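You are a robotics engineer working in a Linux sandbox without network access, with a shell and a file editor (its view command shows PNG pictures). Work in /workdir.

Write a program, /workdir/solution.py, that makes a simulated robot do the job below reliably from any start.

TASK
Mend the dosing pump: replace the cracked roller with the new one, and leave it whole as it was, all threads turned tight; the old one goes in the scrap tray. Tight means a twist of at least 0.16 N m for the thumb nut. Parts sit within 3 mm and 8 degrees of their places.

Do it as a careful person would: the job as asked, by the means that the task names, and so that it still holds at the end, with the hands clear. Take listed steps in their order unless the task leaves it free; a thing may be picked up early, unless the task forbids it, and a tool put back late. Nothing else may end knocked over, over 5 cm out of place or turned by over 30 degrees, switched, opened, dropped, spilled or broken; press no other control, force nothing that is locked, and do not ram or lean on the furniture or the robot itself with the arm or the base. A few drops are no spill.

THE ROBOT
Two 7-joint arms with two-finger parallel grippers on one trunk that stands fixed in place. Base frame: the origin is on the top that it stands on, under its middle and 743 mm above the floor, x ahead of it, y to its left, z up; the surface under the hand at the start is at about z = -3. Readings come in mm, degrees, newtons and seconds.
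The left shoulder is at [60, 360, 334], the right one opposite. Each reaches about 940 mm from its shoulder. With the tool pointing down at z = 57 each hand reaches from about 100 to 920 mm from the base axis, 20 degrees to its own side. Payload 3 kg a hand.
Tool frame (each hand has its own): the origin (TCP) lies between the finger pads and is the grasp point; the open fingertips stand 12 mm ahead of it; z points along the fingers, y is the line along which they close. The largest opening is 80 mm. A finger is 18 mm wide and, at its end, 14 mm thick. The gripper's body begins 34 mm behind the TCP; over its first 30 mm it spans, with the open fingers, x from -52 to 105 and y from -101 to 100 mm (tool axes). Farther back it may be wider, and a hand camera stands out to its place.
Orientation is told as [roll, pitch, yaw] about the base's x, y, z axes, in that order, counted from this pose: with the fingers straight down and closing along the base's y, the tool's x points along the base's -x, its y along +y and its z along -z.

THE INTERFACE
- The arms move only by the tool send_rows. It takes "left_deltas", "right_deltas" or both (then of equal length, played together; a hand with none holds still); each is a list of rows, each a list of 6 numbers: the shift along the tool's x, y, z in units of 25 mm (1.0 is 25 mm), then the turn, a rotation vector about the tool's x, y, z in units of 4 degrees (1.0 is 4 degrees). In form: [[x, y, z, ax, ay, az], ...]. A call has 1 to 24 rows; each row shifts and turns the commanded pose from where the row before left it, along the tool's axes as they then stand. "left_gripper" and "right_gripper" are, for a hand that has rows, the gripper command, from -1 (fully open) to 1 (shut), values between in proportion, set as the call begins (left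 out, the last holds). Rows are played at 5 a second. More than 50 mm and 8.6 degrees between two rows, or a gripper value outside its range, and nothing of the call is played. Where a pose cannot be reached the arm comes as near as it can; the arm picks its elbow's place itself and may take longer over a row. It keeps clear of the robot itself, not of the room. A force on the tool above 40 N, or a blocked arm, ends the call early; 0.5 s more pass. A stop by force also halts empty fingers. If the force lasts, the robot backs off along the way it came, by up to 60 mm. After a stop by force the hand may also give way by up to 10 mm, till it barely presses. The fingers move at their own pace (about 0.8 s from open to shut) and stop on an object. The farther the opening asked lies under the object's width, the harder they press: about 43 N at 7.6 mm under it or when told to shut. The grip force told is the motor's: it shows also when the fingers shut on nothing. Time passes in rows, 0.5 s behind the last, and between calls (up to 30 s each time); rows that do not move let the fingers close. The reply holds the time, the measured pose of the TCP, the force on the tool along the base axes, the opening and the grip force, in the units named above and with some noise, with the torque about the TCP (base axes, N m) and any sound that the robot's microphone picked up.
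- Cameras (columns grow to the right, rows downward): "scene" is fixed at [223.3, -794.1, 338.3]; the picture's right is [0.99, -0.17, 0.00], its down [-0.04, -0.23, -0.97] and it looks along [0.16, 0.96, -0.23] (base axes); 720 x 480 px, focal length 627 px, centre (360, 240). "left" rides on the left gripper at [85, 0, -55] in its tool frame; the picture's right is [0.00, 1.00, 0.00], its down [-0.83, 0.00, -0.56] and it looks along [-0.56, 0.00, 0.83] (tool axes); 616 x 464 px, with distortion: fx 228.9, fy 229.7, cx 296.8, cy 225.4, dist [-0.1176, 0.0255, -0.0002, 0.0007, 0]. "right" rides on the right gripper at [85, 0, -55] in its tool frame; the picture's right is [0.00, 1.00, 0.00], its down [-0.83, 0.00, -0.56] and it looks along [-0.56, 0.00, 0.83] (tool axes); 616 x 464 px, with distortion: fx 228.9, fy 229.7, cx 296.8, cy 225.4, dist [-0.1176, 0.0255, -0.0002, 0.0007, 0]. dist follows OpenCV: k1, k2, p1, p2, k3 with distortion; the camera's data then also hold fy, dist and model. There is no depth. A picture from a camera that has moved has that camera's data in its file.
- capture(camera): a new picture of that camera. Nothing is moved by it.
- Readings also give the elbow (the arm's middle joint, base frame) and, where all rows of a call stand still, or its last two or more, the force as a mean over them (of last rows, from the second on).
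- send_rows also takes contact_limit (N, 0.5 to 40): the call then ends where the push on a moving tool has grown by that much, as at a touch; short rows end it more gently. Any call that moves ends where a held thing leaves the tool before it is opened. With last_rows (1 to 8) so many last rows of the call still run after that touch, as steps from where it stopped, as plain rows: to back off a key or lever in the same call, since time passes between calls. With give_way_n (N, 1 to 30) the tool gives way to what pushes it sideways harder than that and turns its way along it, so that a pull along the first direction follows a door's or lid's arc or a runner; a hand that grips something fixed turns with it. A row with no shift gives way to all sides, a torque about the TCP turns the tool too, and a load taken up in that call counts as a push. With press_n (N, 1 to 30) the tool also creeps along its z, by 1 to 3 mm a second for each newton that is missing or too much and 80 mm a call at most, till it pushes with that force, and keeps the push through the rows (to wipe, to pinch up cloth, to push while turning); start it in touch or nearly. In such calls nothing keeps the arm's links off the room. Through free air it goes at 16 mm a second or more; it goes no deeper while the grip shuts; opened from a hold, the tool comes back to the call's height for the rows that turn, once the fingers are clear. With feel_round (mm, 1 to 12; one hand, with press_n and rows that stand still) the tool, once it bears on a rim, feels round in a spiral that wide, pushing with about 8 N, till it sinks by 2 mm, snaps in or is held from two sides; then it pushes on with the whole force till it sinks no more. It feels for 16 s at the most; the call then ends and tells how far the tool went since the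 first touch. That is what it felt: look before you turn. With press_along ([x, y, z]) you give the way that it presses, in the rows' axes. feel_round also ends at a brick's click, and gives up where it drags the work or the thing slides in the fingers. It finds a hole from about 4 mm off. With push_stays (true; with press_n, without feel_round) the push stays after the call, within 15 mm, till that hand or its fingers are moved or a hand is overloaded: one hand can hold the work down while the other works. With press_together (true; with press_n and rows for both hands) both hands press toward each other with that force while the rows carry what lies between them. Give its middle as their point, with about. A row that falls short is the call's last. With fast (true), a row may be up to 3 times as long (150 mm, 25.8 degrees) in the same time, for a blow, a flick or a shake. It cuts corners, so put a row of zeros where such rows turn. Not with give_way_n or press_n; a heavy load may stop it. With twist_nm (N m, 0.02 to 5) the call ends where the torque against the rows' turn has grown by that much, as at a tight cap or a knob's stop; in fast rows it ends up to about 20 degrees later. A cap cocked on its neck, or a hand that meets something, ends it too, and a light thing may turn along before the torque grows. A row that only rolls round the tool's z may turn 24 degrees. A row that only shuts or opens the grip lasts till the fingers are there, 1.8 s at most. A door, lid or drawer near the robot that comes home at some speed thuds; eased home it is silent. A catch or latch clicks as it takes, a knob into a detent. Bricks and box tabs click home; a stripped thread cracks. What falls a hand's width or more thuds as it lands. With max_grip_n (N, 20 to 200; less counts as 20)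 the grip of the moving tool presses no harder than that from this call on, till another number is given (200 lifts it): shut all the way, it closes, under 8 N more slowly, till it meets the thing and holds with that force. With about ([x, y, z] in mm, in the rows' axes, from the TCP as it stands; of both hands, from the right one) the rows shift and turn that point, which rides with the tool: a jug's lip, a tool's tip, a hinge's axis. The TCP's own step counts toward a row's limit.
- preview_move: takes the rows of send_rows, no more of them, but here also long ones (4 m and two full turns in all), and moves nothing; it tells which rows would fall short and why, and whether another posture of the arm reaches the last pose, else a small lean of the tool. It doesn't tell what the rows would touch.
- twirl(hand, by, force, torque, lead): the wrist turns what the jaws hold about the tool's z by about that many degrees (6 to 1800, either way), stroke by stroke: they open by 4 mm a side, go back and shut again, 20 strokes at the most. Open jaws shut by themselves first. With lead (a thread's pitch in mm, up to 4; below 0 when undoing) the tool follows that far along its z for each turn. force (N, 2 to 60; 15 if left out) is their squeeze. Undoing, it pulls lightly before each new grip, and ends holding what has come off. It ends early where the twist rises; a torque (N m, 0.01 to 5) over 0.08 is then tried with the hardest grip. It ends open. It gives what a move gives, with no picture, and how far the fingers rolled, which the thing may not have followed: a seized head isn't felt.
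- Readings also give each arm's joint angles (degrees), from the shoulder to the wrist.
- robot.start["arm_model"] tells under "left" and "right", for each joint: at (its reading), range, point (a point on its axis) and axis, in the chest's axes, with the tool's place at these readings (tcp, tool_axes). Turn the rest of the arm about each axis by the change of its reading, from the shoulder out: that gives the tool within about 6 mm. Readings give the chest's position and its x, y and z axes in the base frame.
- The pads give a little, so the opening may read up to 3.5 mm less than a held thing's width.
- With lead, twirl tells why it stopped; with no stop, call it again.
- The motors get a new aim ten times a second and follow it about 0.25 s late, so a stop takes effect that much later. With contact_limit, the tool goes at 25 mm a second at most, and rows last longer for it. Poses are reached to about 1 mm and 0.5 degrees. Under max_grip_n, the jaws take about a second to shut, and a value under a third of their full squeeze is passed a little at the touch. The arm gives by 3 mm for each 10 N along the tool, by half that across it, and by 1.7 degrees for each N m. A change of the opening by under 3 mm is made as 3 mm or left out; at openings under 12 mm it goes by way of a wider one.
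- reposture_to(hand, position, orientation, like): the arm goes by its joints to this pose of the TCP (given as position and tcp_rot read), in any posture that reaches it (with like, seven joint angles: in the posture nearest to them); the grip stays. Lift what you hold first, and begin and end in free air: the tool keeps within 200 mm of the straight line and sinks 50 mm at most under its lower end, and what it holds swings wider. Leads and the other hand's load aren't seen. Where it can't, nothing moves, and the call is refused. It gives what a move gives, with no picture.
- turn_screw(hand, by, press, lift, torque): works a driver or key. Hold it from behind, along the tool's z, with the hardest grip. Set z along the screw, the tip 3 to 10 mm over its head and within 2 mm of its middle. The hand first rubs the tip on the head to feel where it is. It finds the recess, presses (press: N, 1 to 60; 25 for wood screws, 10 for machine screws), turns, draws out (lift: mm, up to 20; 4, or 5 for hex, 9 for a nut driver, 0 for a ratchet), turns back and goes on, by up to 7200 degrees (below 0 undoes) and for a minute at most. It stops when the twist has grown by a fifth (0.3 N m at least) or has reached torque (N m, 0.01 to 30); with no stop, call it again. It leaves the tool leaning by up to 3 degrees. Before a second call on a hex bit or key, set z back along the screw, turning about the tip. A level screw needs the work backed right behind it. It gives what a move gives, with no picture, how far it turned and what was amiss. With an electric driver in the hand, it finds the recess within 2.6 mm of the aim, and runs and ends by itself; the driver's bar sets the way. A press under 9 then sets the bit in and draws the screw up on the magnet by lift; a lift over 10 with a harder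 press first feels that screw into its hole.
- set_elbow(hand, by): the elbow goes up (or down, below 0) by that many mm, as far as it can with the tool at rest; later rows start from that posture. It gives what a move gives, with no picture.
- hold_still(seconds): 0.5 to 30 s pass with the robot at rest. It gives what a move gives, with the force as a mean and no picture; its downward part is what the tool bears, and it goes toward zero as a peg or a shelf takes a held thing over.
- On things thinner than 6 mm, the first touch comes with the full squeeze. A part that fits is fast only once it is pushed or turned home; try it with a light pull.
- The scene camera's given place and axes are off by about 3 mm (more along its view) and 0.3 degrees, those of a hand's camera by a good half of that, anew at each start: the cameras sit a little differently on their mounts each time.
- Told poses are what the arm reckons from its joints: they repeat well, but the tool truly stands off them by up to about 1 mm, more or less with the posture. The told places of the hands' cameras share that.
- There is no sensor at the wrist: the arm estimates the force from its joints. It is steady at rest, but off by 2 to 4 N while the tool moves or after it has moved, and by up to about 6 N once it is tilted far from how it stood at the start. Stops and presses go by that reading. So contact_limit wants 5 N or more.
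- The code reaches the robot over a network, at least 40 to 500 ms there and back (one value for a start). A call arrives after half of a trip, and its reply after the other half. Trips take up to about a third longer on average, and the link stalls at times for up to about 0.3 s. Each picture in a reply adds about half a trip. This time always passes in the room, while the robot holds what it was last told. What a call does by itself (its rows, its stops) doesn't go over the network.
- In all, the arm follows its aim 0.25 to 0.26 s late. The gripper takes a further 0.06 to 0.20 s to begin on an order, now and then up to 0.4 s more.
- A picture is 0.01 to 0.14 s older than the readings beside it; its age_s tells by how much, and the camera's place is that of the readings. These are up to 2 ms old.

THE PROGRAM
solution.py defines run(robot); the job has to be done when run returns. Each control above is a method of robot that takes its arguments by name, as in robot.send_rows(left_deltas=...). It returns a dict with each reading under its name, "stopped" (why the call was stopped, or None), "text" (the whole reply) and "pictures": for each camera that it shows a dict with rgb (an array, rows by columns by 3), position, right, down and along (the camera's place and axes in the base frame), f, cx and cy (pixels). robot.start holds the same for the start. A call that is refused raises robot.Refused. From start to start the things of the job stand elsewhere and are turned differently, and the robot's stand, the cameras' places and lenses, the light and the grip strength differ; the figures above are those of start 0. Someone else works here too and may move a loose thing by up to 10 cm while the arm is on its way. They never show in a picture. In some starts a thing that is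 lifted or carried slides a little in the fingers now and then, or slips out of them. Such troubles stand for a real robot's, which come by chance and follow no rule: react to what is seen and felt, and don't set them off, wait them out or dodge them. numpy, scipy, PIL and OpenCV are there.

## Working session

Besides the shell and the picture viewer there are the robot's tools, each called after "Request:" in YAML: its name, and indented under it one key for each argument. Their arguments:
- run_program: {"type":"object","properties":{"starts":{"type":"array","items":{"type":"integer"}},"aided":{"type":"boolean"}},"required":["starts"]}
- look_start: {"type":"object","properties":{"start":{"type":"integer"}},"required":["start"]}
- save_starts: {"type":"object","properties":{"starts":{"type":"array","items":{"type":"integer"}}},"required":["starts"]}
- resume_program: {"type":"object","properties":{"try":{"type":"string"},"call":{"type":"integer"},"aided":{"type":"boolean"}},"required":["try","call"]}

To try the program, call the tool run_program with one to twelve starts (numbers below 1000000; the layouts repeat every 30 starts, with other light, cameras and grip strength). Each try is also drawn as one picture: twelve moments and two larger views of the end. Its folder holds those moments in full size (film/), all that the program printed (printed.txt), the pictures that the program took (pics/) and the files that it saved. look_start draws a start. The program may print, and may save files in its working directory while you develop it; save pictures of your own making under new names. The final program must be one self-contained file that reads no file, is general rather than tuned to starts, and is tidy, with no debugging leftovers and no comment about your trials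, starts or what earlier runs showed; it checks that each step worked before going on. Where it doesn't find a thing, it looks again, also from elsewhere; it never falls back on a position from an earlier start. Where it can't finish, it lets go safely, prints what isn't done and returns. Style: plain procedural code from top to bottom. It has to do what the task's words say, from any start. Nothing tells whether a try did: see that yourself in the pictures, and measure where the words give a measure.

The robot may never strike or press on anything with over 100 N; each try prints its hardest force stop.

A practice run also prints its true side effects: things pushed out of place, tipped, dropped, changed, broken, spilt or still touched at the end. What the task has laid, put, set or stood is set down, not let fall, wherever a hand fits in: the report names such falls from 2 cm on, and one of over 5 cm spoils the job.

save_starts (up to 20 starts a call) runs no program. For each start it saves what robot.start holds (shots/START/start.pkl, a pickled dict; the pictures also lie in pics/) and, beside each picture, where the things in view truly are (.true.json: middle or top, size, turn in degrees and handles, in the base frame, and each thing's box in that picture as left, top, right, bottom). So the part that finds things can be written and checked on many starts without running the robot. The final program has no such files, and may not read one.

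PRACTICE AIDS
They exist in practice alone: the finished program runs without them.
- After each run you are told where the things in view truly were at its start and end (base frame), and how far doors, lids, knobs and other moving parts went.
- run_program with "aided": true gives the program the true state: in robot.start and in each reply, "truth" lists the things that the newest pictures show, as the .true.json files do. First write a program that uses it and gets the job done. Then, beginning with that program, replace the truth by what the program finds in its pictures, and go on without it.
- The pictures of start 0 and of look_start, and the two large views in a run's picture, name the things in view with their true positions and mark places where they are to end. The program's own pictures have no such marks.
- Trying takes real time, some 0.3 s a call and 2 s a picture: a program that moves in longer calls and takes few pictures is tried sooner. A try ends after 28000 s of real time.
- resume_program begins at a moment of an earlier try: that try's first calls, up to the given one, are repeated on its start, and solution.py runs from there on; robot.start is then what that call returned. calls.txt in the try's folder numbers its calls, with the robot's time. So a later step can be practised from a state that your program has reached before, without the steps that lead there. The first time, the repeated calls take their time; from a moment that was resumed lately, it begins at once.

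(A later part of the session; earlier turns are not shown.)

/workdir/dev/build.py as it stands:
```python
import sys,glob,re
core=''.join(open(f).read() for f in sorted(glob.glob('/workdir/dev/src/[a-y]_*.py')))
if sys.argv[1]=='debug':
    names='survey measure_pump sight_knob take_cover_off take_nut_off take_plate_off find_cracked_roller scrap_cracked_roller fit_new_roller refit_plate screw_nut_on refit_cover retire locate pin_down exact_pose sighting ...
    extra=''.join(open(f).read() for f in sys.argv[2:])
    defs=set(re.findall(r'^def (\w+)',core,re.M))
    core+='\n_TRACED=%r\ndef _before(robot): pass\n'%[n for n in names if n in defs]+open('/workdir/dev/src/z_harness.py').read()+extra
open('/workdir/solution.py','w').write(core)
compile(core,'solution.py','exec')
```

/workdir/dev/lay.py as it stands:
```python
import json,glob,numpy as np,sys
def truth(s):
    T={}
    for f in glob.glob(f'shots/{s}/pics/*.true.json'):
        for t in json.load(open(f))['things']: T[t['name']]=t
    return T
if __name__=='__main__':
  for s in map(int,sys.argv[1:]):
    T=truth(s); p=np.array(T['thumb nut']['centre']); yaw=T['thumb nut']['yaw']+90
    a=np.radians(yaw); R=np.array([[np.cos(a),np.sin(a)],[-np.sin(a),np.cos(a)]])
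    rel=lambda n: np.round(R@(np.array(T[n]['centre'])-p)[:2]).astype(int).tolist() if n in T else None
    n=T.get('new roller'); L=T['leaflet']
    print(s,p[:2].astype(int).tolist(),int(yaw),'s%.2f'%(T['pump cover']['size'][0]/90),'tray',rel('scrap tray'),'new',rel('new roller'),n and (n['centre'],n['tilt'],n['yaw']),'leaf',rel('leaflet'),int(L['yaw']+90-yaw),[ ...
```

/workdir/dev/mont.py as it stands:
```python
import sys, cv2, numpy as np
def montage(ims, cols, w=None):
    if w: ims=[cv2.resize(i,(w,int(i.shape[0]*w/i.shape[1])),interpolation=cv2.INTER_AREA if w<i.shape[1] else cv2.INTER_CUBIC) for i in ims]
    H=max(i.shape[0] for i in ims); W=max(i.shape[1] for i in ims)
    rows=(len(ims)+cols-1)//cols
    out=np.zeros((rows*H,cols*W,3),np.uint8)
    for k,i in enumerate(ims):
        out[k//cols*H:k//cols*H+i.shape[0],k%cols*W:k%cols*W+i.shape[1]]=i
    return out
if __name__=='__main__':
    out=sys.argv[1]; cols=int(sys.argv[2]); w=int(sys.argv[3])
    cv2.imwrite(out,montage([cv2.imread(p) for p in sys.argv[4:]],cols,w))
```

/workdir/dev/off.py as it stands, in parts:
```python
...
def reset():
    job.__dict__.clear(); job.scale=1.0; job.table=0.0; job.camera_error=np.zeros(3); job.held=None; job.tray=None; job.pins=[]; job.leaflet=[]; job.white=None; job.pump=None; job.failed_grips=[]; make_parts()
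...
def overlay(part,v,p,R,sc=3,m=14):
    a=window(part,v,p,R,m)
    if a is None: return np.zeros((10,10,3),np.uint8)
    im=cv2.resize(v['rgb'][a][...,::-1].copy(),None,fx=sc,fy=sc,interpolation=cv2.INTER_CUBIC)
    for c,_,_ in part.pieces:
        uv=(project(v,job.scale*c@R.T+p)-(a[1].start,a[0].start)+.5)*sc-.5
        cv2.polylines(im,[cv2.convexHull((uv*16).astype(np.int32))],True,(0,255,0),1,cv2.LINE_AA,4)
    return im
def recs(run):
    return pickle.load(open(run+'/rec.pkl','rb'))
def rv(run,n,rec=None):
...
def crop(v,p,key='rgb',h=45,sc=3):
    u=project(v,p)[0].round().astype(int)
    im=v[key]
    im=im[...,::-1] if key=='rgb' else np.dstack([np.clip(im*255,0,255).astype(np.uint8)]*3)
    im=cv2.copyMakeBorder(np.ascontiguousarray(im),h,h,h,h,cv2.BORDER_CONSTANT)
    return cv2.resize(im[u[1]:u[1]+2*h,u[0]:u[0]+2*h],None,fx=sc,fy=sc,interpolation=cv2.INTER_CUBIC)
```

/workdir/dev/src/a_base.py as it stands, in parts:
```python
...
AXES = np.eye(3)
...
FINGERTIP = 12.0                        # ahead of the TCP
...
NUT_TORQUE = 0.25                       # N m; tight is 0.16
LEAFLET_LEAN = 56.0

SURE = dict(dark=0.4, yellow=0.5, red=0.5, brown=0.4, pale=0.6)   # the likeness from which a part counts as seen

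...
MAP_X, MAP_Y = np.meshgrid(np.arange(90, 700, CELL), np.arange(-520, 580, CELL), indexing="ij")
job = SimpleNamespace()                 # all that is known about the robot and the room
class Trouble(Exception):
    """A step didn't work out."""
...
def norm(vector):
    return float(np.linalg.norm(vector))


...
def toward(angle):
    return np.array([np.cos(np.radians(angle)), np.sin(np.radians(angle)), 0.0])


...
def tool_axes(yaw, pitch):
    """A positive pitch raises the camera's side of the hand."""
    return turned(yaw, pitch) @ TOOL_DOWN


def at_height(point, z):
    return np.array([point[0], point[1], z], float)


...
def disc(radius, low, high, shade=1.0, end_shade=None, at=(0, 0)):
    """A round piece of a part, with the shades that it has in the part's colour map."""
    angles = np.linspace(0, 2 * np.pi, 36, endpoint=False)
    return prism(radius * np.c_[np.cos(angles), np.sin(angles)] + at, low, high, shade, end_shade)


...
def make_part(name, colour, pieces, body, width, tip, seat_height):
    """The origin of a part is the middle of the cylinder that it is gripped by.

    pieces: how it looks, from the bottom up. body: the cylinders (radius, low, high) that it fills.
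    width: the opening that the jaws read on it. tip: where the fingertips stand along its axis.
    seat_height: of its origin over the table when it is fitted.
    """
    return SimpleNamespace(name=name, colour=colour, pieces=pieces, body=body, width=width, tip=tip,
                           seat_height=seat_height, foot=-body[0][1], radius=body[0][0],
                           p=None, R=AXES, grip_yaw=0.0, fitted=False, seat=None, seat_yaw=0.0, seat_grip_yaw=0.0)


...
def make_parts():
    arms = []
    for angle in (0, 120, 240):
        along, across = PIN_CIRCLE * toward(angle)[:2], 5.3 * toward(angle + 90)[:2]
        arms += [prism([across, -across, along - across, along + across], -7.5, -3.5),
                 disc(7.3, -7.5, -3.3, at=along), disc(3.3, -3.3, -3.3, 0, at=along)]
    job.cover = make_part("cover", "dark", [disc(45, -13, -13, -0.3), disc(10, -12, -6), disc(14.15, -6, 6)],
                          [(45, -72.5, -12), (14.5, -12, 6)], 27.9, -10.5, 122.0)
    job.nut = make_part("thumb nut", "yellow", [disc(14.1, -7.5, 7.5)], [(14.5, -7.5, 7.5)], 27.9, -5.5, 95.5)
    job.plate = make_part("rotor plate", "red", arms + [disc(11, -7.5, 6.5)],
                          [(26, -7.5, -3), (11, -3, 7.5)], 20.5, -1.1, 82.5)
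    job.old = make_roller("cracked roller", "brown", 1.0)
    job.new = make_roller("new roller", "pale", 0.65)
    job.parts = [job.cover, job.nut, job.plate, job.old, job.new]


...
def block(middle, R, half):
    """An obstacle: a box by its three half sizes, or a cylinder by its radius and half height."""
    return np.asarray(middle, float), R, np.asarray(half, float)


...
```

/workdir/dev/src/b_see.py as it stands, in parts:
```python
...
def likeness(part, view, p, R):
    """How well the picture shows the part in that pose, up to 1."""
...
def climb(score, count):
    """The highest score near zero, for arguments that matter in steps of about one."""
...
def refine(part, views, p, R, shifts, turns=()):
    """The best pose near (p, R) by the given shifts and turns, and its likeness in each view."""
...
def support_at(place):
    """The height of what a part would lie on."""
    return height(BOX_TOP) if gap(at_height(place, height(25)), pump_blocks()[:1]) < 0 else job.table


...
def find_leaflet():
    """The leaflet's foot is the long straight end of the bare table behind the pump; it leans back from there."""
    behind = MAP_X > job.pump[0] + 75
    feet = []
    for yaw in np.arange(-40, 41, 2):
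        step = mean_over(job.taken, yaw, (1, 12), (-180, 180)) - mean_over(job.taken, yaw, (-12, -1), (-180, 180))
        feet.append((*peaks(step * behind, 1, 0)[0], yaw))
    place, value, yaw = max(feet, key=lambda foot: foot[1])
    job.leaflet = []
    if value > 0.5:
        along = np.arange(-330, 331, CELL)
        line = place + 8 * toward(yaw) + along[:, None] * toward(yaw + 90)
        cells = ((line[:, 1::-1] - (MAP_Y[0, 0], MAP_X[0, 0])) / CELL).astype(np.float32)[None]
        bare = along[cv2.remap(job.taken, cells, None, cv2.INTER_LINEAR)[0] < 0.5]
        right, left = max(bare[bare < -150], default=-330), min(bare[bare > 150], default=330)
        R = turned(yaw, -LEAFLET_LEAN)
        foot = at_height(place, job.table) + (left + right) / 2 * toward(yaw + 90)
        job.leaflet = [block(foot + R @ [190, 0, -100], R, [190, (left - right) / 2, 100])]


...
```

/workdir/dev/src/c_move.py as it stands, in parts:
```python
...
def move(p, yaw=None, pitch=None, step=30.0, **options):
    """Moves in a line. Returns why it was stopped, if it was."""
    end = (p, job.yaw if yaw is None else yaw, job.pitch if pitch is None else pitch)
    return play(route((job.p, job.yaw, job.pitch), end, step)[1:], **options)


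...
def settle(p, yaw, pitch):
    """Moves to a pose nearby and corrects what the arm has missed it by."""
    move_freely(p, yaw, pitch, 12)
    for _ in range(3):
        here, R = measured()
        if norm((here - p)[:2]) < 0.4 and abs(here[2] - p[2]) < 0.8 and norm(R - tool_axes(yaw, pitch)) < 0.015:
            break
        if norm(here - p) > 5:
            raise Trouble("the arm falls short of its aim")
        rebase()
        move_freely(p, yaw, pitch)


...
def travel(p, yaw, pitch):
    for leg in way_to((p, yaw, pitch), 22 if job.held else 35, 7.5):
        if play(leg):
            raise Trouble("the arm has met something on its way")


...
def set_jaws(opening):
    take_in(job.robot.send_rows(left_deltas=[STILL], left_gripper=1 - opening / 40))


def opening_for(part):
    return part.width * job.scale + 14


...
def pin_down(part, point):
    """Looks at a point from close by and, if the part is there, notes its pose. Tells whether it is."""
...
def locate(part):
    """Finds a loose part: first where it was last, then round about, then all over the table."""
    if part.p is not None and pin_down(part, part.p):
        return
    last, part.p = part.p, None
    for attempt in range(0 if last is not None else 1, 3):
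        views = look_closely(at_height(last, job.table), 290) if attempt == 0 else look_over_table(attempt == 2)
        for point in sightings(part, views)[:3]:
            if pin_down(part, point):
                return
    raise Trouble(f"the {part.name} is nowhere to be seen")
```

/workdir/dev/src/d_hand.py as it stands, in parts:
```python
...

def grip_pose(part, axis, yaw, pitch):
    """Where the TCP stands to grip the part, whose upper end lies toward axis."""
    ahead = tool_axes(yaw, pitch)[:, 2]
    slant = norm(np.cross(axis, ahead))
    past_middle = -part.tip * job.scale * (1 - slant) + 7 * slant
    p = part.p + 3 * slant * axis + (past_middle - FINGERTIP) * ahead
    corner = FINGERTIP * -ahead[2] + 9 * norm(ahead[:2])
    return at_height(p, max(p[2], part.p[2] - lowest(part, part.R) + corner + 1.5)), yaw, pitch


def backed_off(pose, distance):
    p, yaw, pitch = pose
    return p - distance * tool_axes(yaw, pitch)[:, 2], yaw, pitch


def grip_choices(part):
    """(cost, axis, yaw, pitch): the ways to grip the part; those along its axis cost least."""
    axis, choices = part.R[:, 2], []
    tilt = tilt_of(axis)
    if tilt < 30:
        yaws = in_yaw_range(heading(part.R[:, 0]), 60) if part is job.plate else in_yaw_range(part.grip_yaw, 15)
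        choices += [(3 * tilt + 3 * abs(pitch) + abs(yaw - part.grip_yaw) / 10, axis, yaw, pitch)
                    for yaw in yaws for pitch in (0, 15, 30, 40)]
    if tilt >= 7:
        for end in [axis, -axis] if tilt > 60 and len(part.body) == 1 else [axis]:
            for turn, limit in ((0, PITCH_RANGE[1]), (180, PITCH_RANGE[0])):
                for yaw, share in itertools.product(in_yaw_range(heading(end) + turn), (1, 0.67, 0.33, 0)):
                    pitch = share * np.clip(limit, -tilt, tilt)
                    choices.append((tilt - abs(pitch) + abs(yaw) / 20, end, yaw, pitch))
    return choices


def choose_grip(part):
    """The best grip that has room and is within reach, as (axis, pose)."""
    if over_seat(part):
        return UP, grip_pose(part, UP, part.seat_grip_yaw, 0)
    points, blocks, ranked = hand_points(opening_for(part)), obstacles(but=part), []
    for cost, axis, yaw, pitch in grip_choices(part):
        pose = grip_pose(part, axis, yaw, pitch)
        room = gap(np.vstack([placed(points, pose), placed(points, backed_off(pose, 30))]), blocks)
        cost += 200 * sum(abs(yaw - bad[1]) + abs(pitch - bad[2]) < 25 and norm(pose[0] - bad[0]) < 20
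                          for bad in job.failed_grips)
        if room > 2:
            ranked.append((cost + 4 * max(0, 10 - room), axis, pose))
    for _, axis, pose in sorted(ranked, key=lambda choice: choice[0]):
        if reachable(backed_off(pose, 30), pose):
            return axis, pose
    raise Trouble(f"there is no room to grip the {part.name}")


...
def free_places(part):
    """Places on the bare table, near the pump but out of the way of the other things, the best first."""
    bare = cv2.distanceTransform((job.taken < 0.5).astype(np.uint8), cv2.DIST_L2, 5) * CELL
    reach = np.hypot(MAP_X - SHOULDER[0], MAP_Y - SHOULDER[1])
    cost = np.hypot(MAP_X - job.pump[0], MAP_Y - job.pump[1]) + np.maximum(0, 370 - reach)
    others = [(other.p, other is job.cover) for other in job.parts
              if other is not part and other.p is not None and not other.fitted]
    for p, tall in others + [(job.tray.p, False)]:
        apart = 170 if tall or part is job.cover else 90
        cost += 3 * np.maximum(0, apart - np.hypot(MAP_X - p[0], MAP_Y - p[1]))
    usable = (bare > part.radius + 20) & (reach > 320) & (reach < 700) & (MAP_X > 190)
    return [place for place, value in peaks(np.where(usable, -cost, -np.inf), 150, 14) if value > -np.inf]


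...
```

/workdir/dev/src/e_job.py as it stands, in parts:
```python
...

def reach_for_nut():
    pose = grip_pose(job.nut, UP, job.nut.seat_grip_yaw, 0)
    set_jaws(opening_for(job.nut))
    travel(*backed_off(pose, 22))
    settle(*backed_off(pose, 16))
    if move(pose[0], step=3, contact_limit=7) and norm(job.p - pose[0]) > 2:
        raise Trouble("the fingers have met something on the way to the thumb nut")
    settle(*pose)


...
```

```bash
cd /workdir/dev; cat > t12.py <<'E'
exec(open('off.py').read())
ims=[];im2=[]
for run,ns in (('runs/017_start13',(9,10,11)),('runs/017_start2',(9,11,12,13,16))):
    rec=recs(run)
    for n in ns:
        reset(); v=rv(run,n,rec); p=np.array(v['truth']['thumb nut']['centre'])
        ims.append(crop(v,p,h=40,sc=4)); im2.append(crop(v,p,'yellow',h=40,sc=4))
cv2.imwrite('m.png',montage(ims[:4]+im2[:4]+ims[4:]+im2[4:],4))
E
python t12.py
```

```text
(no output)
```

View /workdir/dev/m.png

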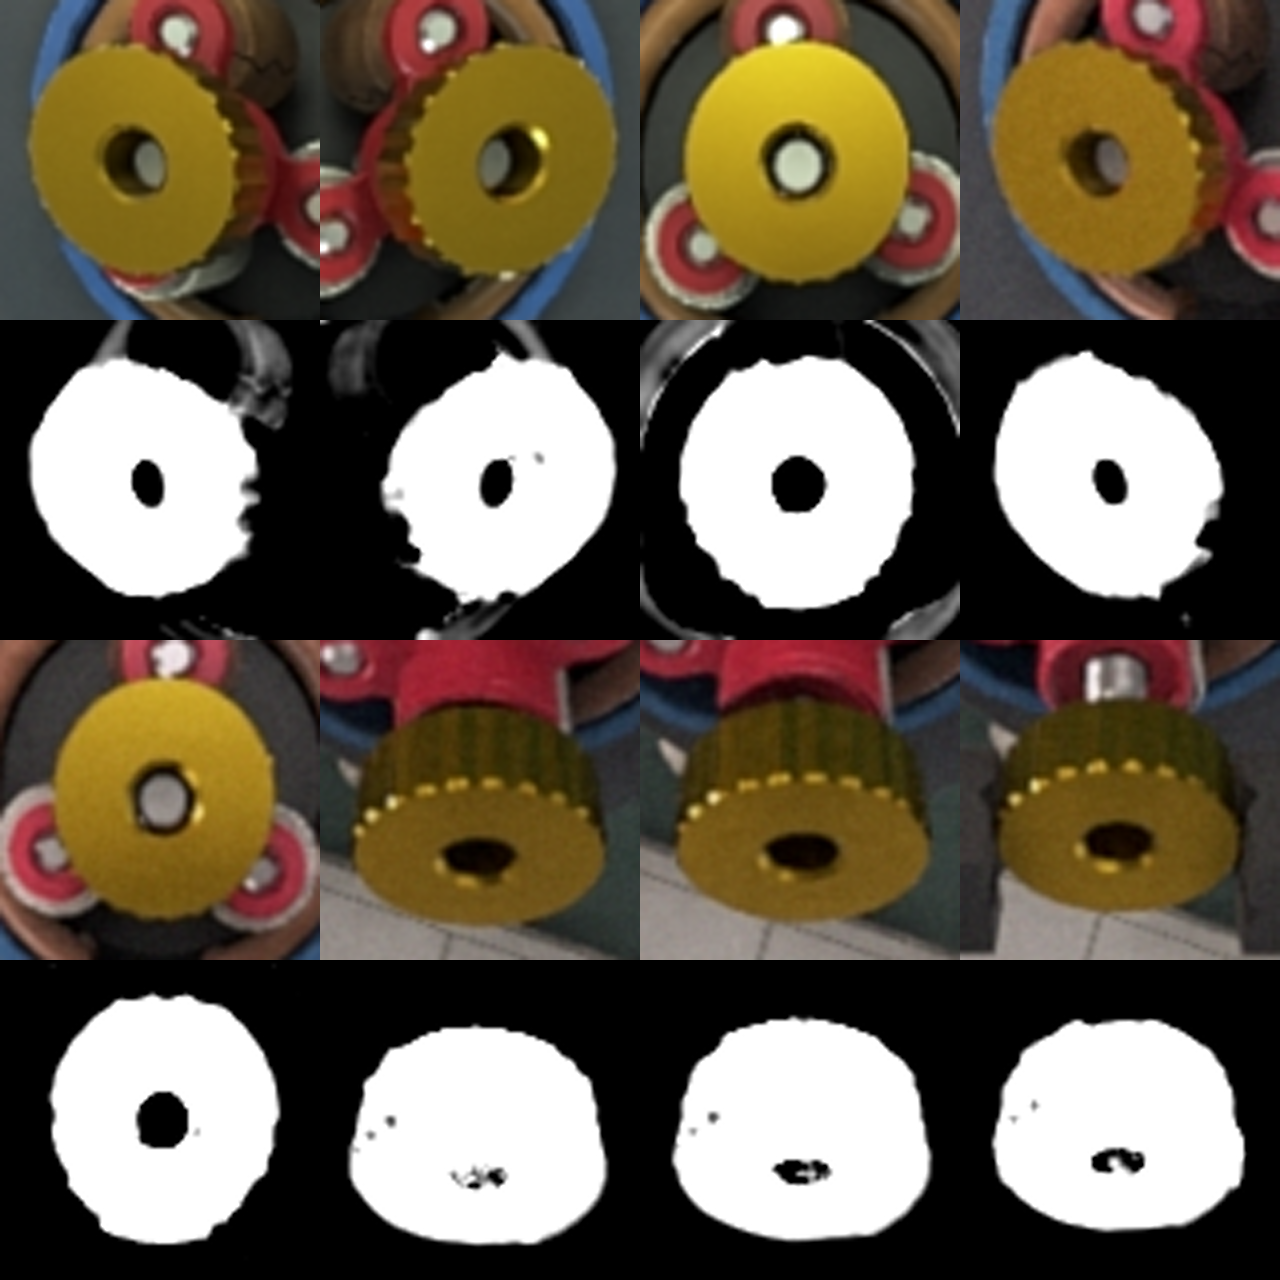

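```bash
cd /workdir/dev; cat > t12.py <<'E'
exec(open('off.py').read())
V=[]
for run,ns in (('runs/017_start13',(9,10,11)),('runs/017_start2',(9,10,11,12,13,14,16))):
    rec=recs(run)
    for n in ns:
        reset(); v=rv(run,n,rec); t=v['truth']['thumb nut']; V.append((v,np.array(t['centre']),job.scale,job.camera_error)); 
print(t)
def sc(u,show=False):
    job.nut.pieces=[disc(14.1+u[0],-7.5+u[1],7.5+u[2])]
    o=[]
    for v,p,s,e in V:
        job.scale,job.camera_error=s,e
        o.append(likeness(job.nut,v,p,AXES))
    if show: print(np.round(o,2))
    return np.mean(o)
sc([0,0,0],1)
b=climb(sc,3); print(b); sc(b,1)
ims=[]
for v,p,s,e in V:
    job.scale,job.camera_error=s,e
    q,R,l=refine(job.nut,[v],p,AXES,AXES[:2]); print(np.round(q-p,1),np.round(l,2))
    ims.append(overlay(job.nut,v,q,AXES))
cv2.imwrite('m.png',montage(ims,4))
E
python t12.py
```

```text
{'name': 'thumb nut', 'centre': [309.0, 26.0, 99.0], 'size': [28.0, 28.0, 14.0], 'yaw': -21.0, 'tilt': 0, 'foot_top_z': [91.0, 106.0]}
[0.48 0.33 0.33 0.38 0.52 0.55 0.48 0.54 0.26 0.28]
[ 0.44080852 -9.13444532 -0.23675065]
[0.59 0.5  0.64 0.39 0.55 0.82 0.53 0.58 0.33 0.34]
[0.1 0.  0. ] [0.59]
[0.2 0.2 0. ] [0.53]
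[ 0.2 -0.3  0. ] [0.67]
[-0.5  0.8  0. ] [0.58]
[-0.2 -0.3  0. ] [0.59]
[-0.2 -0.1  0. ] [0.83]
[0.7 0.3 0. ] [0.6]
[ 0. -0.  0.] [0.58]
[-0.1 -1.2  0. ] [0.52]
[-0.9 -1.1  0. ] [0.57]
```

```bash
cd /workdir/dev; cat >> t12.py <<'E'
ims=[]
job.nut.pieces=[disc(14.1,-7.5,7.5),disc(14.1,7.5,7.5)]
for v,p,s,e in V:
    job.scale,job.camera_error=s,e
    ims.append(overlay(job.nut,v,p,AXES,sc=4,m=8))
    v2=dict(v,rgb=np.dstack([(v['yellow']*255).astype(np.uint8)]*3)); ims.append(overlay(job.nut,v2,p,AXES,sc=4,m=8))
cv2.imwrite('m.png',montage(ims[:6]+ims[10:],4))
E
python t12.py >/dev/null
```

```text
(no output)
```

View /workdir/dev/m.png

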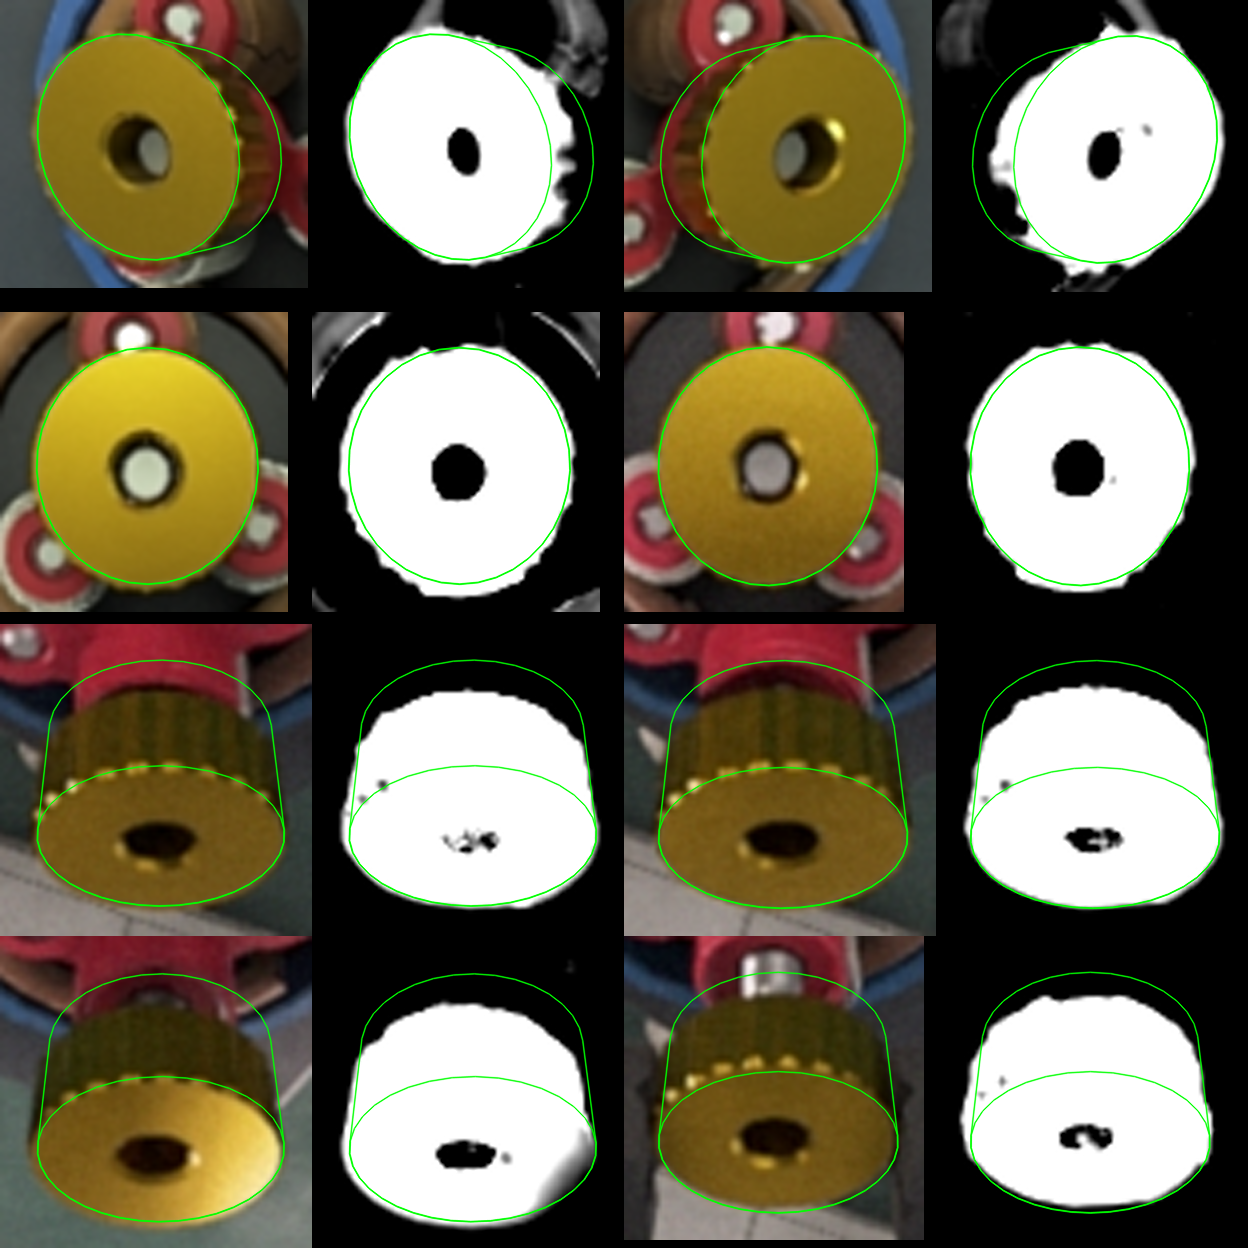

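```bash
cd /workdir/dev; cat > t12.py <<'E'
exec(open('off.py').read())
V=[]
for run,ns in (('runs/017_start13',(9,10,11)),('runs/017_start2',(9,10,11,12,13,14,15,16))):
    rec=recs(run)
    for n in ns:
        reset(); v=rv(run,n,rec); t=v['truth']['thumb nut']; V.append((v,np.array(t['centre']),job.scale,job.camera_error)); 
def sc(u,show=False):
    job.nut.pieces=[disc(6.5,-7.5,-2.5),disc(14.6+.3*u[0],-2.5+.3*u[1],7.5+.3*u[2])]
    o=[]
    for v,p,s,e in V:
        job.scale,job.camera_error=s,e
        q,R,l=refine(job.nut,[v],p,AXES,v['tool'].T[:2]); o.append(l[0])
        if show: print(np.round(q-p,1),np.round(l,2))
    return np.mean(o)
for u in ([0,0,0],[1,0,0],[-1,0,0],[0,1,0],[0,-1,0],[0,-2,0]): print(u,sc(u))
sc([0,0,0],1)
E
python t12.py
```

```text
[0, 0, 0] 0.6969380297444083
[1, 0, 0] 0.5963300412351434
[-1, 0, 0] 0.7401273088021711
[0, 1, 0] 0.7077506563880227
[0, -1, 0] 0.6829406781630083
[0, -2, 0] 0.6662506488236514
[ 0.1 -0.2 -0. ] [0.62]
[ 0.3  0.4 -0. ] [0.5]
[ 0.1 -0.3 -0. ] [0.73]
[-0.5  0.9  0. ] [0.49]
[-0.1 -0.1  0. ] [0.52]
[-0.1 -0.   0. ] [0.84]
[0.4 0.  0. ] [0.86]
[-0.2 -0.3 -0. ] [0.8]
[-0.3 -0.9 -0. ] [0.75]
[0.2 0.3 0. ] [0.81]
[-0.5 -0.9 -0. ] [0.75]
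```

```bash
cd /workdir/dev; python - <<'E'
import re
def sub(f,a,b):
    s=open('src/'+f).read(); assert s.count(a)==1,(f,a,s.count(a)); open('src/'+f,'w').write(s.replace(a,b))
sub('a_base.py','LEAFLET_LEAN = 56.0','LEAFLET_LEAN = 61.0')
sub('a_base.py','yellow=0.5, red','yellow=0.4, red')
sub('a_base.py','''"yellow", [disc(14.1, -7.5, 7.5)], [(14.5, -7.5, 7.5)], 27.9, -5.5, 95.5)''','''"yellow", [disc(6.5, -7.5, -2.3), disc(14.3, -2.3, 7.5)],
                        [(6.5, -7.5, -2.3), (14.5, -2.3, 7.5)], 27.9, -5.5, 95.5)''')
sub('a_base.py','radius=body[0][0],','radius=max(body)[0],')
sub('b_see.py','''foot = at_height(place, job.table) + (left + right) / 2 * toward(yaw + 90)
        job.leaflet = [block(foot + R @ [190, 0, -100], R, [190, (left - right) / 2, 100])]''','''foot = at_height(place, job.table + 10) + (left + right) / 2 * toward(yaw + 90)
        job.leaflet = [block(foot + R @ [160, 0, -100], R, [175, (left - right) / 2, 100])]''')
sub('c_move.py','''    if part.p is not None and pin_down(part, part.p):
        return''','''    if part.p is not None and pin_down(part, at_height(part.p, support_at(part.p) + part.foot)):
        return''')
sub('d_hand.py','''def grip_pose(part, axis, yaw, pitch):
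    """Where the TCP stands to grip the part, whose upper end lies toward axis."""
    ahead = tool_axes(yaw, pitch)[:, 2]
    slant = norm(np.cross(axis, ahead))
    past_middle = -part.tip * job.scale * (1 - slant) + 7 * slant
    p = part.p + 3 * slant * axis + (past_middle - FINGERTIP) * ahead''','''def grip_pose(part, axis, yaw, pitch, aside=0.0):
    """Where the TCP stands to grip the part, whose upper end lies toward axis, that far off the pads' middle."""
    across, _, ahead = tool_axes(yaw, pitch).T
    slant = norm(np.cross(axis, ahead))
    past_middle = -part.tip * job.scale * (1 - slant) + 7 * slant
    p = part.p + 3 * slant * axis + (past_middle - FINGERTIP) * ahead + aside * across''')
sub('d_hand.py','for yaw in yaws for pitch in (0, 15, 30, 40)]','for yaw in yaws for pitch in (0, -15, 15, 30, 40)]')
sub('d_hand.py','''    for cost, axis, yaw, pitch in grip_choices(part):
        pose = grip_pose(part, axis, yaw, pitch)''','''    for (cost, axis, yaw, pitch), aside in itertools.product(grip_choices(part), (0, -4, 4)):
        pose = grip_pose(part, axis, yaw, pitch, aside)''')
sub('d_hand.py','''        if room > 2:
            ranked.append((cost + 4 * max(0, 10 - room), axis, pose))''','''        if room > 0:
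            ranked.append((cost + 8 * abs(aside) + 3 * max(0, 10 - room) + 30 * max(0, 3 - room), axis, pose))''')
sub('d_hand.py','''    usable = (bare''','''    cost += np.maximum(0, MAP_X - job.pump[0])
    usable = (bare''')
sub('e_job.py','''    reach_for_nut()
    for _ in range(7):
        if "come off"''','''    for _ in range(9):
        reach_for_nut()
        if "come off"''')
sub('e_job.py','''    set_jaws(opening_for(job.nut))
    travel(*backed_off(pose, 22))
    settle(*backed_off(pose, 16))
    if move(pose[0], step=3, contact_limit=7) and norm(job.p - pose[0]) > 2:
        raise Trouble("the fingers have met something on the way to the thumb nut")
    settle(*pose)''','''    if norm(job.p - pose[0]) < 8:
        return settle(pose[0], job.yaw, 0)
    set_jaws(opening_for(job.nut))
    travel(*backed_off(pose, 22))
    settle(*backed_off(pose, 16))
    if move(pose[0], step=3, contact_limit=7) and norm(job.p - pose[0]) > 2:
        raise Trouble("the fingers have met something on the way to the thumb nut")
    settle(*pose)''')
sub('c_move.py','''        if norm(here - p) > 5:''','''        if norm(here - p) > 5:''')
E
grep -n "len(part.body) == 1" src/*.py; python build.py debug
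```

```text
src/b_see.py:214:    if R[2, 2] < 0 and len(part.body) == 1:
src/d_hand.py:36:        for end in [axis, -axis] if tilt > 60 and len(part.body) == 1 else [axis]:
```

Request:
run_program:
  starts: [13,2,0,5]
  aided: true

```text
start 13: the program ran to its end; ended at 761 s after 363 calls; force stops 0; side effects: none; picture: runs/018_start13/film.png
truly, at the start (base frame, mm): new roller middle [216.0, 103.0, 7.0], turned 57.0 degrees; pump roller middle [366.0, 118.0, 57.0], turned -93.0 degrees; pump roller middle [367.0, 149.0, 57.0], turned -93.0 degrees; rotor plate middle [353.0, 134.0, 75.0], turned -93.0 degrees; thumb nut middle [358.0, 134.0, 88.0], turned -93.0 degrees; pump cover middle [358.0, 134.0, 81.0], turned -93.0 degrees; cracked roller middle [340.0, 135.0, 57.0], turned -93.0 degrees; scrap top [342.0, -146.0, 0.0], turned -96.0 degrees; leaflet middle [696.0, 114.0, 126.0], turned -94.0 degrees; scrap tray middle [342.0, -146.0, 10.0], turned -96.0 degrees
truly, at the end (base frame, mm): new roller middle [340.0, 135.0, 57.0], turned 49.0 degrees; pump roller middle [366.0, 118.0, 57.0], turned -93.0 degrees; pump roller middle [368.0, 149.0, 57.0], turned -93.0 degrees; rotor plate middle [354.0, 134.0, 75.0], turned -93.0 degrees; thumb nut middle [358.0, 134.0, 88.0], turned -10.0 degrees; pump cover middle [358.0, 134.0, 81.0], turned -93.0 degrees; cracked roller middle [347.0, -146.0, 11.0], turned -91.0 degrees; scrap top [342.0, -146.0, 0.0], turned -96.0 degrees; leaflet middle [696.0, 114.0, 126.0], turned -94.0 degrees; scrap tray middle [342.0, -146.0, 10.0], turned -96.0 degrees
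Trying again: the new roller doesn't go onto its seat.
Trying again: the new roller doesn't go onto its seat.
Trying again: the new roller doesn't go onto its seat.
The pump is mended.
clock 761.2 cpu 18

start 2: the program ran to its end; ended at 1202 s after 807 calls; force stops 0; side effects: none; picture: runs/018_start2/film.png
truly, at the start (base frame, mm): new roller middle [392.0, 70.0, 4.0], turned -98.0 degrees; pump roller middle [316.0, 9.0, 55.0], turned -95.0 degrees; pump roller middle [319.0, 40.0, 55.0], turned -95.0 degrees; rotor plate middle [304.0, 26.0, 73.0], turned -95.0 degrees; thumb nut middle [309.0, 25.0, 86.0], turned -95.0 degrees; pump cover middle [309.0, 25.0, 79.0], turned -95.0 degrees; cracked roller middle [291.0, 27.0, 55.0], turned -95.0 degrees; scrap top [282.0, -253.0, -2.0], turned -98.0 degrees; leaflet middle [549.0, 52.0, 121.0], turned -84.0 degrees; scrap tray middle [282.0, -253.0, 8.0], turned -98.0 degrees
truly, at the end (base frame, mm): new roller middle [291.0, 27.0, 55.0], turned -50.0 degrees; pump roller middle [316.0, 9.0, 55.0], turned -95.0 degrees; rotor plate middle [304.0, 26.0, 73.0], turned -95.0 degrees; thumb nut middle [296.0, -200.0, 2.0], turned 117.0 degrees; pump cover middle [192.0, 35.0, 32.0], turned -126.0 degrees; cracked roller middle [285.0, -265.0, 9.0], turned -94.0 degrees; scrap top [280.0, -275.0, -2.0], turned -99.0 degrees; scrap tray middle [280.0, -275.0, 8.0], turned -99.0 degrees; leaflet middle [549.0, 52.0, 121.0], turned -84.0 degrees
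Trying again: the arm falls short of its aim.
Trying again: the thumb nut has slipped out of the fingers.
Trying again: the thumb nut can't be held squarely.
Trying again: the thumb nut has slipped out of the fingers.
  return _methods._mean(a, axis=axis, dtype=dtype,
  ret = ret.dtype.type(ret / rcount)
Trying again: the fingers have met something on the way to the thumb nut.
Trying again: the fingers have met something on the way to the thumb nut.
Not done: screwing the thumb nut tight, putting the cover back.
clock 1201.6 cpu 51

start 0: the program ran to its end; ended at 929 s after 430 calls; force stops 9, the hardest at 79 N; side effects: none; picture: runs/018_start0/film.png
truly, at the start (base frame, mm): new roller middle [164.0, 62.0, 8.0], turned -17.0 degrees; pump roller middle [370.0, 84.0, 61.0], turned -94.0 degrees; pump roller middle [373.0, 116.0, 61.0], turned -94.0 degrees; rotor plate middle [358.0, 101.0, 79.0], turned -94.0 degrees; thumb nut middle [362.0, 101.0, 93.0], turned -94.0 degrees; pump cover middle [362.0, 101.0, 86.0], turned -94.0 degrees; cracked roller middle [344.0, 102.0, 61.0], turned -94.0 degrees; scrap top [341.0, -178.0, 1.0], turned -97.0 degrees; leaflet middle [631.0, 137.0, 132.0], turned -78.0 degrees; scrap tray middle [341.0, -178.0, 10.0], turned -97.0 degrees
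truly, at the end (base frame, mm): new roller middle [244.0, 98.0, 8.0], turned -15.0 degrees; pump roller middle [370.0, 84.0, 61.0], turned -94.0 degrees; pump roller middle [373.0, 116.0, 61.0], turned -94.0 degrees; rotor plate middle [318.0, -42.0, 5.0], turned -154.0 degrees; thumb nut middle [252.0, 15.0, 5.0], turned -45.0 degrees; pump cover middle [423.0, 248.0, 36.0], turned -126.0 degrees; cracked roller middle [344.0, -179.0, 12.0], turned -90.0 degrees; scrap top [341.0, -178.0, 1.0], turned -97.0 degrees; scrap tray middle [341.0, -178.0, 10.0], turned -97.0 degrees; leaflet middle [631.0, 137.0, 132.0], turned -78.0 degrees
Trying again: the new roller doesn't go onto its seat.
Trying again: the new roller doesn't go onto its seat.
Trying again: the new roller doesn't go onto its seat.
Trying again: the new roller doesn't go onto its seat.
Trying again: the new roller doesn't go onto its seat.
Trying again: the new roller doesn't go onto its seat.
Not done: fitting the new roller, putting the rotor plate back, screwing the thumb nut tight, putting the cover back.
clock 929.0 cpu 19

start 5: the program ran to its end; ended at 872 s after 499 calls; force stops 0; side effects: none; picture: runs/018_start5/film.png
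truly, at the start (base frame, mm): new roller middle [329.0, 138.0, 7.0], turned -149.0 degrees; pump roller middle [327.0, -4.0, 57.0], turned -96.0 degrees; pump roller middle [330.0, 26.0, 57.0], turned -96.0 degrees; rotor plate middle [315.0, 12.0, 75.0], turned -96.0 degrees; thumb nut middle [320.0, 12.0, 88.0], turned -96.0 degrees; pump cover middle [320.0, 12.0, 81.0], turned -96.0 degrees; cracked roller middle [302.0, 14.0, 57.0], turned -96.0 degrees; scrap top [289.0, -266.0, 1.0], turned -99.0 degrees; leaflet middle [533.0, -97.0, 130.0], turned -100.0 degrees; scrap tray middle [289.0, -266.0, 10.0], turned -99.0 degrees
truly, at the end (base frame, mm): new roller middle [302.0, 14.0, 57.0], turned 145.0 degrees; pump roller middle [327.0, -4.0, 57.0], turned -96.0 degrees; pump roller middle [330.0, 26.0, 57.0], turned -96.0 degrees; rotor plate middle [200.0, -150.0, 4.0], turned -96.0 degrees; thumb nut middle [292.0, -124.0, 4.0], turned -45.0 degrees; pump cover middle [201.0, 20.0, 34.0], turned -126.0 degrees; cracked roller middle [292.0, -266.0, 11.0], turned -91.0 degrees; scrap top [289.0, -266.0, 1.0], turned -99.0 degrees; scrap tray middle [289.0, -266.0, 10.0], turned -99.0 degrees; leaflet middle [533.0, -97.0, 130.0], turned -100.0 degrees
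Trying again: the cracked roller is nowhere to be seen.
Trying again: the cracked roller is nowhere to be seen.
Trying again: the cracked roller is nowhere to be seen.
Trying again: the new roller doesn't go onto its seat.
Trying again: the arm falls short of its aim.
Trying again: the arm falls short of its aim.
Trying again: the arm falls short of its aim.
Trying again: the arm falls short of its aim.
Trying again: the arm falls short of its aim.
Trying again: the arm falls short of its aim.
Not done: putting the rotor plate back, screwing the thumb nut tight, putting the cover back.
clock 871.5 cpu 34
```

```bash
cd /workdir/dev; cat > lg.sh <<'E'
#!/bin/bash
# lg.sh run from_pattern nlines
grep -v -E "\. pic|> refine|< refine" runs/$1/log.txt | sed -e 's/; the commanded pose now.*got"/"/; s/stopped in row \([0-9]*\) (left hand): the force on the tool changed by as much as was asked/TOUCH r\1/; s/send_ //; s/contact_limit/cl/; s/left_gripper/g/; s/^ *//' | awk -v p="$2" -v n=$3 -v k=${4:-1} '$0~p{c++} c>=k{print; if(++m>=n) exit}' | cut -c1-${5:-230}
E
chmod +x lg.sh; ./lg.sh 018_start13 "< bring_over_seat" 75
```

```text
< bring_over_seat None EST new roller [340.2, 135.0, 86.8] err [1.2, 0.0, -1.2] truetilt 0
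> push_home new roller 15
. 172 380s 18 {'cl': 8} [341.7, 134.5, 71.7] [0.0, -0.1, -2.3] F [1.0, 2.0, 4.0] w 18.0 ["TOUCH r16"] HOLD new roller err [1.2, -0.6, -1.4] tilt 2
. 173 381s 5 {'cl': 10} [341.7, 134.5, 71.7] [0.1, -0.1, -2.3] F [0.0, 0.0, 2.0] w 18.0 ["TOUCH r3"] HOLD new roller err [1.2, -0.6, -1.4] tilt 2
. 174 386s 8 {'press_n': 12, 'feel_round': 4} [341.8, 134.9, 71.4] [-0.3, -0.4, -3.2] F [-0.0, 0.0, 10.0] w 18.0 ['the left tool went since the first touch: [0.1, 0.4, -0.3]', 'stopped in row 8 (left hand): it sank and bears again
. 175 387s 5 {'cl': 8} [341.8, 134.8, 71.5] [0.2, -0.3, -3.2] F [-1.0, -1.0, 2.0] w 18.0 ["TOUCH r3"] HOLD new roller err [1.4, 0.1, -1.7] tilt 3
. 176 388s 5 {'cl': 10} [341.8, 134.8, 71.5] [0.2, -0.3, -3.2] F [-0.0, -1.0, 2.0] w 18.0 ["TOUCH r3"] HOLD new roller err [1.4, 0.1, -1.7] tilt 3
. 177 394s 8 {'press_n': 12, 'feel_round': 4} [341.7, 134.6, 71.4] [0.0, -0.5, -3.3] F [-0.0, 1.0, 9.0] w 18.0 ['the left tool went since the first touch: [-0.1, -0.2, 0.0]', 'stopped in row 8 (left hand): it sank and bears again,
. 178 396s 5 {'cl': 8} [341.7, 134.6, 71.4] [0.0, -0.5, -3.3] F [-1.0, -1.0, 2.0] w 18.0 ["TOUCH r3"] HOLD new roller err [1.3, -0.7, -1.8] tilt 2
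. 179 397s 5 {'cl': 10} [341.7, 134.6, 71.4] [0.0, -0.4, -3.3] F [0.0, 0.0, 2.0] w 18.0 ["TOUCH r3"] HOLD new roller err [1.3, 0.3, -1.8] tilt 2
. 180 402s 8 {'press_n': 12, 'feel_round': 4} [341.8, 134.9, 71.2] [-0.4, -0.9, -3.6] F [-2.0, -0.0, 11.0] w 17.8 ['the left tool went since the first touch: [0.0, 0.3, -0.1]', 'stopped in row 8 (left hand): it sank and bears agai
. 181 404s 8 {'press_n': 15} [341.8, 134.9, 71.2] [-0.5, -0.9, -3.5] F [-4.0, 2.0, 15.0] w 17.8  HOLD new roller err [1.5, 0.1, -2.0] tilt 3
!! TROUBLE the new roller doesn't go onto its seat
!! TROUBLE the new roller doesn't go onto its seat
> draw_back
. 182 405s 5  [341.4, 134.9, 93.1] [0.1, -0.7, -3.5] F [-0.0, -0.0, 1.0] w 17.8  HOLD new roller err [1.0, -0.0, -2.1] tilt 2
> fit_new_roller
> bring_over_seat new roller 81.00
. 183 406s 2  [341.8, 135.3, 121.3] [0.1, -0.7, -3.6] F [0.0, -0.0, 2.0] w 17.8  HOLD new roller err [1.4, -0.4, -1.9] tilt 2
. 184 407s 1  [341.1, 134.8, 121.2] [-0.1, -0.3, -2.5] F [-1.0, 0.0, 1.0] w 17.8  HOLD new roller err [0.7, 0.2, -1.9] tilt 3
. 185 408s 1  [341.2, 135.4, 103.5] [-0.1, -0.3, -2.6] F [-0.0, 0.0, 3.0] w 17.8  HOLD new roller err [1.7, -0.5, -2.7] tilt 3
> hold_has_changed
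> seen_in_hand view
< seen_in_hand [[-3.6, -0.1, 12.7],R(t179.4 y-179.9),0.52] 
< hold_has_changed False 
. 187 409s 1  [341.0, 135.4, 94.4] [-0.1, -0.3, -2.6] F [0.0, 0.0, 2.0] w 17.8  HOLD new roller err [1.5, -0.5, -2.8] tilt 3
. 188 409s 1  [341.0, 135.3, 98.1] [-0.1, -0.3, -2.6] F [0.0, -0.0, 2.0] w 17.8  HOLD new roller err [1.5, -0.4, -2.1] tilt 3
< bring_over_seat None EST new roller [340.6, 135.3, 87.0] err [1.6, 0.3, -2.0] truetilt 3
> push_home new roller 15
. 189 413s 18 {'cl': 8} [341.7, 134.9, 71.1] [-0.1, -0.3, -2.6] F [1.0, -1.0, 4.0] w 17.8 ["TOUCH r16"] HOLD new roller err [1.3, 0.0, -2.1] tilt 2
. 190 414s 4 {'cl': 10} [341.7, 134.8, 71.1] [-0.1, -0.3, -2.6] F [-1.0, -1.0, 3.0] w 17.8 ["TOUCH r3"] HOLD new roller err [1.3, 0.1, -2.1] tilt 2
. 191 421s 8 {'press_n': 12, 'feel_round': 4} [341.5, 134.7, 71.2] [0.3, -0.6, -2.3] F [1.0, 0.0, 10.0] w 17.8 ['the left tool went since the first touch: [-0.2, -0.2, 0.1]', 'stopped in row 8 (left hand): it sank and bears again,
. 192 422s 5 {'cl': 8} [341.6, 134.7, 71.2] [0.3, -0.6, -2.3] F [0.0, -1.0, 2.0] w 17.8 ["TOUCH r2"] HOLD new roller err [1.2, -0.8, -2.0] tilt 2
. 193 423s 5 {'cl': 10} [341.6, 134.8, 71.0] [-0.1, -0.8, -2.3] F [-0.0, 1.0, 2.0] w 17.8 ["TOUCH r3"] HOLD new roller err [1.2, 0.2, -2.2] tilt 2
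. 194 428s 8 {'press_n': 12, 'feel_round': 4} [341.7, 135.0, 70.9] [-0.3, -0.7, -2.7] F [-2.0, 0.0, 10.0] w 17.8 ['the left tool went since the first touch: [0.0, 0.3, 0.0]', 'stopped in row 8 (left hand): it sank and bears again,
. 195 429s 4 {'cl': 8} [341.7, 135.0, 70.9] [-0.3, -0.7, -2.7] F [-0.0, 0.0, 1.0] w 17.8 ["TOUCH r2"] HOLD new roller err [1.3, -0.0, -2.3] tilt 3
. 196 430s 4 {'cl': 10} [341.7, 135.0, 70.9] [0.1, -0.6, -2.7] F [-1.0, 0.0, 3.0] w 17.8 ["TOUCH r3"] HOLD new roller err [1.3, -0.1, -2.3] tilt 3
. 197 435s 8 {'press_n': 12, 'feel_round': 4} [341.8, 135.0, 70.9] [0.2, -0.3, -2.8] F [-1.0, 0.0, 10.0] w 17.8 ['the left tool went since the first touch: [0.0, 0.1, 0.0]', 'stopped in row 8 (left hand): it sank and bears again, 
. 198 437s 8 {'press_n': 15} [341.8, 135.0, 70.9] [0.1, -0.2, -2.8] F [-4.0, 3.0, 15.0] w 17.8  HOLD new roller err [1.3, -0.1, -2.2] tilt 3
!! TROUBLE the new roller doesn't go onto its seat
!! TROUBLE the new roller doesn't go onto its seat
> draw_back
. 199 439s 5  [341.7, 135.0, 91.8] [0.2, -0.2, -2.8] F [0.0, -0.0, 2.0] w 17.8  HOLD new roller err [1.2, -0.1, -2.3] tilt 3
> fit_new_roller
> bring_over_seat new roller 81.00
. 200 440s 2  [341.8, 134.8, 121.3] [0.2, -0.3, -2.7] F [-1.0, -0.0, 2.0] w 17.8  HOLD new roller err [1.4, 0.1, -1.9] tilt 2
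. 201 440s 1  [340.9, 134.5, 121.1] [0.2, -0.3, -2.8] F [1.0, -0.0, 2.0] w 17.8  HOLD new roller err [1.4, -0.6, -2.1] tilt 2
. 202 441s 1  [340.6, 135.1, 103.2] [0.2, -0.3, -2.8] F [-1.0, -0.0, 3.0] w 17.8  HOLD new roller err [1.2, -0.2, -2.0] tilt 2
> hold_has_changed
> seen_in_hand view
< seen_in_hand [[-3.5, -0.2, 12.1],R(t180.0 y-179.9),0.52] 
< hold_has_changed False 
. 204 442s 1  [340.9, 135.0, 94.0] [0.2, -0.3, -2.8] F [-0.0, -1.0, 4.0] w 17.8  HOLD new roller err [1.5, -0.1, -2.2] tilt 2
. 205 443s 1  [340.6, 134.8, 97.1] [0.2, -0.3, -2.3] F [-0.0, 1.0, 2.0] w 17.8  HOLD new roller err [1.2, 0.1, -2.1] tilt 2
. 206 444s 1  [341.5, 135.4, 98.4] [-0.2, -0.5, -2.3] F [-0.0, 0.0, 1.0] w 17.8  HOLD new roller err [1.1, -0.4, -2.8] tilt 2
. 207 444s 1  [340.5, 135.1, 97.5] [-0.2, -0.5, -2.3] F [0.0, -0.0, 1.0] w 17.8  HOLD new roller err [1.1, -0.1, -2.7] tilt 2
< bring_over_seat None EST new roller [340.1, 135.1, 86.4] err [1.1, 0.1, -2.6] truetilt 2
> push_home new roller 15
. 208 448s 17 {'cl': 8} [341.7, 134.9, 71.0] [-0.2, -0.5, -2.3] F [-0.0, 2.0, 3.0] w 17.8 ["TOUCH r15"] HOLD new roller err [1.3, 0.1, -2.2] tilt 2
. 209 449s 4 {'cl': 10} [341.7, 134.9, 71.2] [0.1, -0.4, -2.6] F [-1.0, 1.0, 2.0] w 17.8 ["TOUCH r3"] HOLD new roller err [1.3, 0.0, -2.0] tilt 2
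. 210 466s 8 {'press_n': 12, 'feel_round': 4} [341.9, 135.3, 70.5] [0.1, 0.0, -0.3] F [-1.0, -1.0, 10.0] w 17.8 ['the left tool went since the first touch: [0.1, 0.5, -0.7]'] HOLD new roller err [1.4, -0.3, -2.6] tilt 2
. 211 467s 4 {'cl': 8} [341.9, 135.2, 70.6] [0.0, 0.0, -0.4] F [-0.0, -1.0, 3.0] w 17.8 ["TOUCH r3"] HOLD new roller err [1.4, -0.2, -2.5] tilt 3
. 212 468s 4 {'cl': 10} [341.9, 135.2, 70.6] [0.1, 0.0, -0.3] F [-0.0, -1.0, 2.0] w 17.8 ["TOUCH r3"] HOLD new roller err [1.4, -0.2, -2.5] tilt 3
. 213 471s 8 {'press_n': 15} [341.9, 135.1, 70.6] [0.1, 0.0, -0.4] F [-4.0, 2.0, 15.0] w 17.8  HOLD new roller err [1.4, -0.1, -2.5] tilt 3
!! TROUBLE the new roller doesn't go onto its seat
!! TROUBLE the new roller doesn't go onto its seat
> draw_back
. 214 472s 5  [341.6, 135.2, 92.5] [0.1, 0.0, -0.3] F [1.0, -0.0, 2.0] w 17.8  HOLD new roller err [1.1, -0.2, -2.6] tilt 2
> fit_new_roller
> bring_over_seat new roller 81.00
. 215 473s 2  [341.6, 135.3, 121.9] [0.1, -0.1, -0.3] F [-1.0, -0.0, 2.0] w 17.8  HOLD new roller err [1.1, -0.3, -3.2] tilt 2
. 216 474s 1  [340.8, 134.7, 121.6] [0.1, 0.0, -2.4] F [-1.0, 0.0, 2.0] w 17.8  HOLD new roller err [1.3, 0.2, -2.5] tilt 2
. 217 475s 1  [340.9, 134.6, 103.7] [0.1, -0.1, -2.3] F [-0.0, 0.0, 1.0] w 17.8  HOLD new roller err [1.4, -0.7, -2.4] tilt 2
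> hold_has_changed
> seen_in_hand view
```

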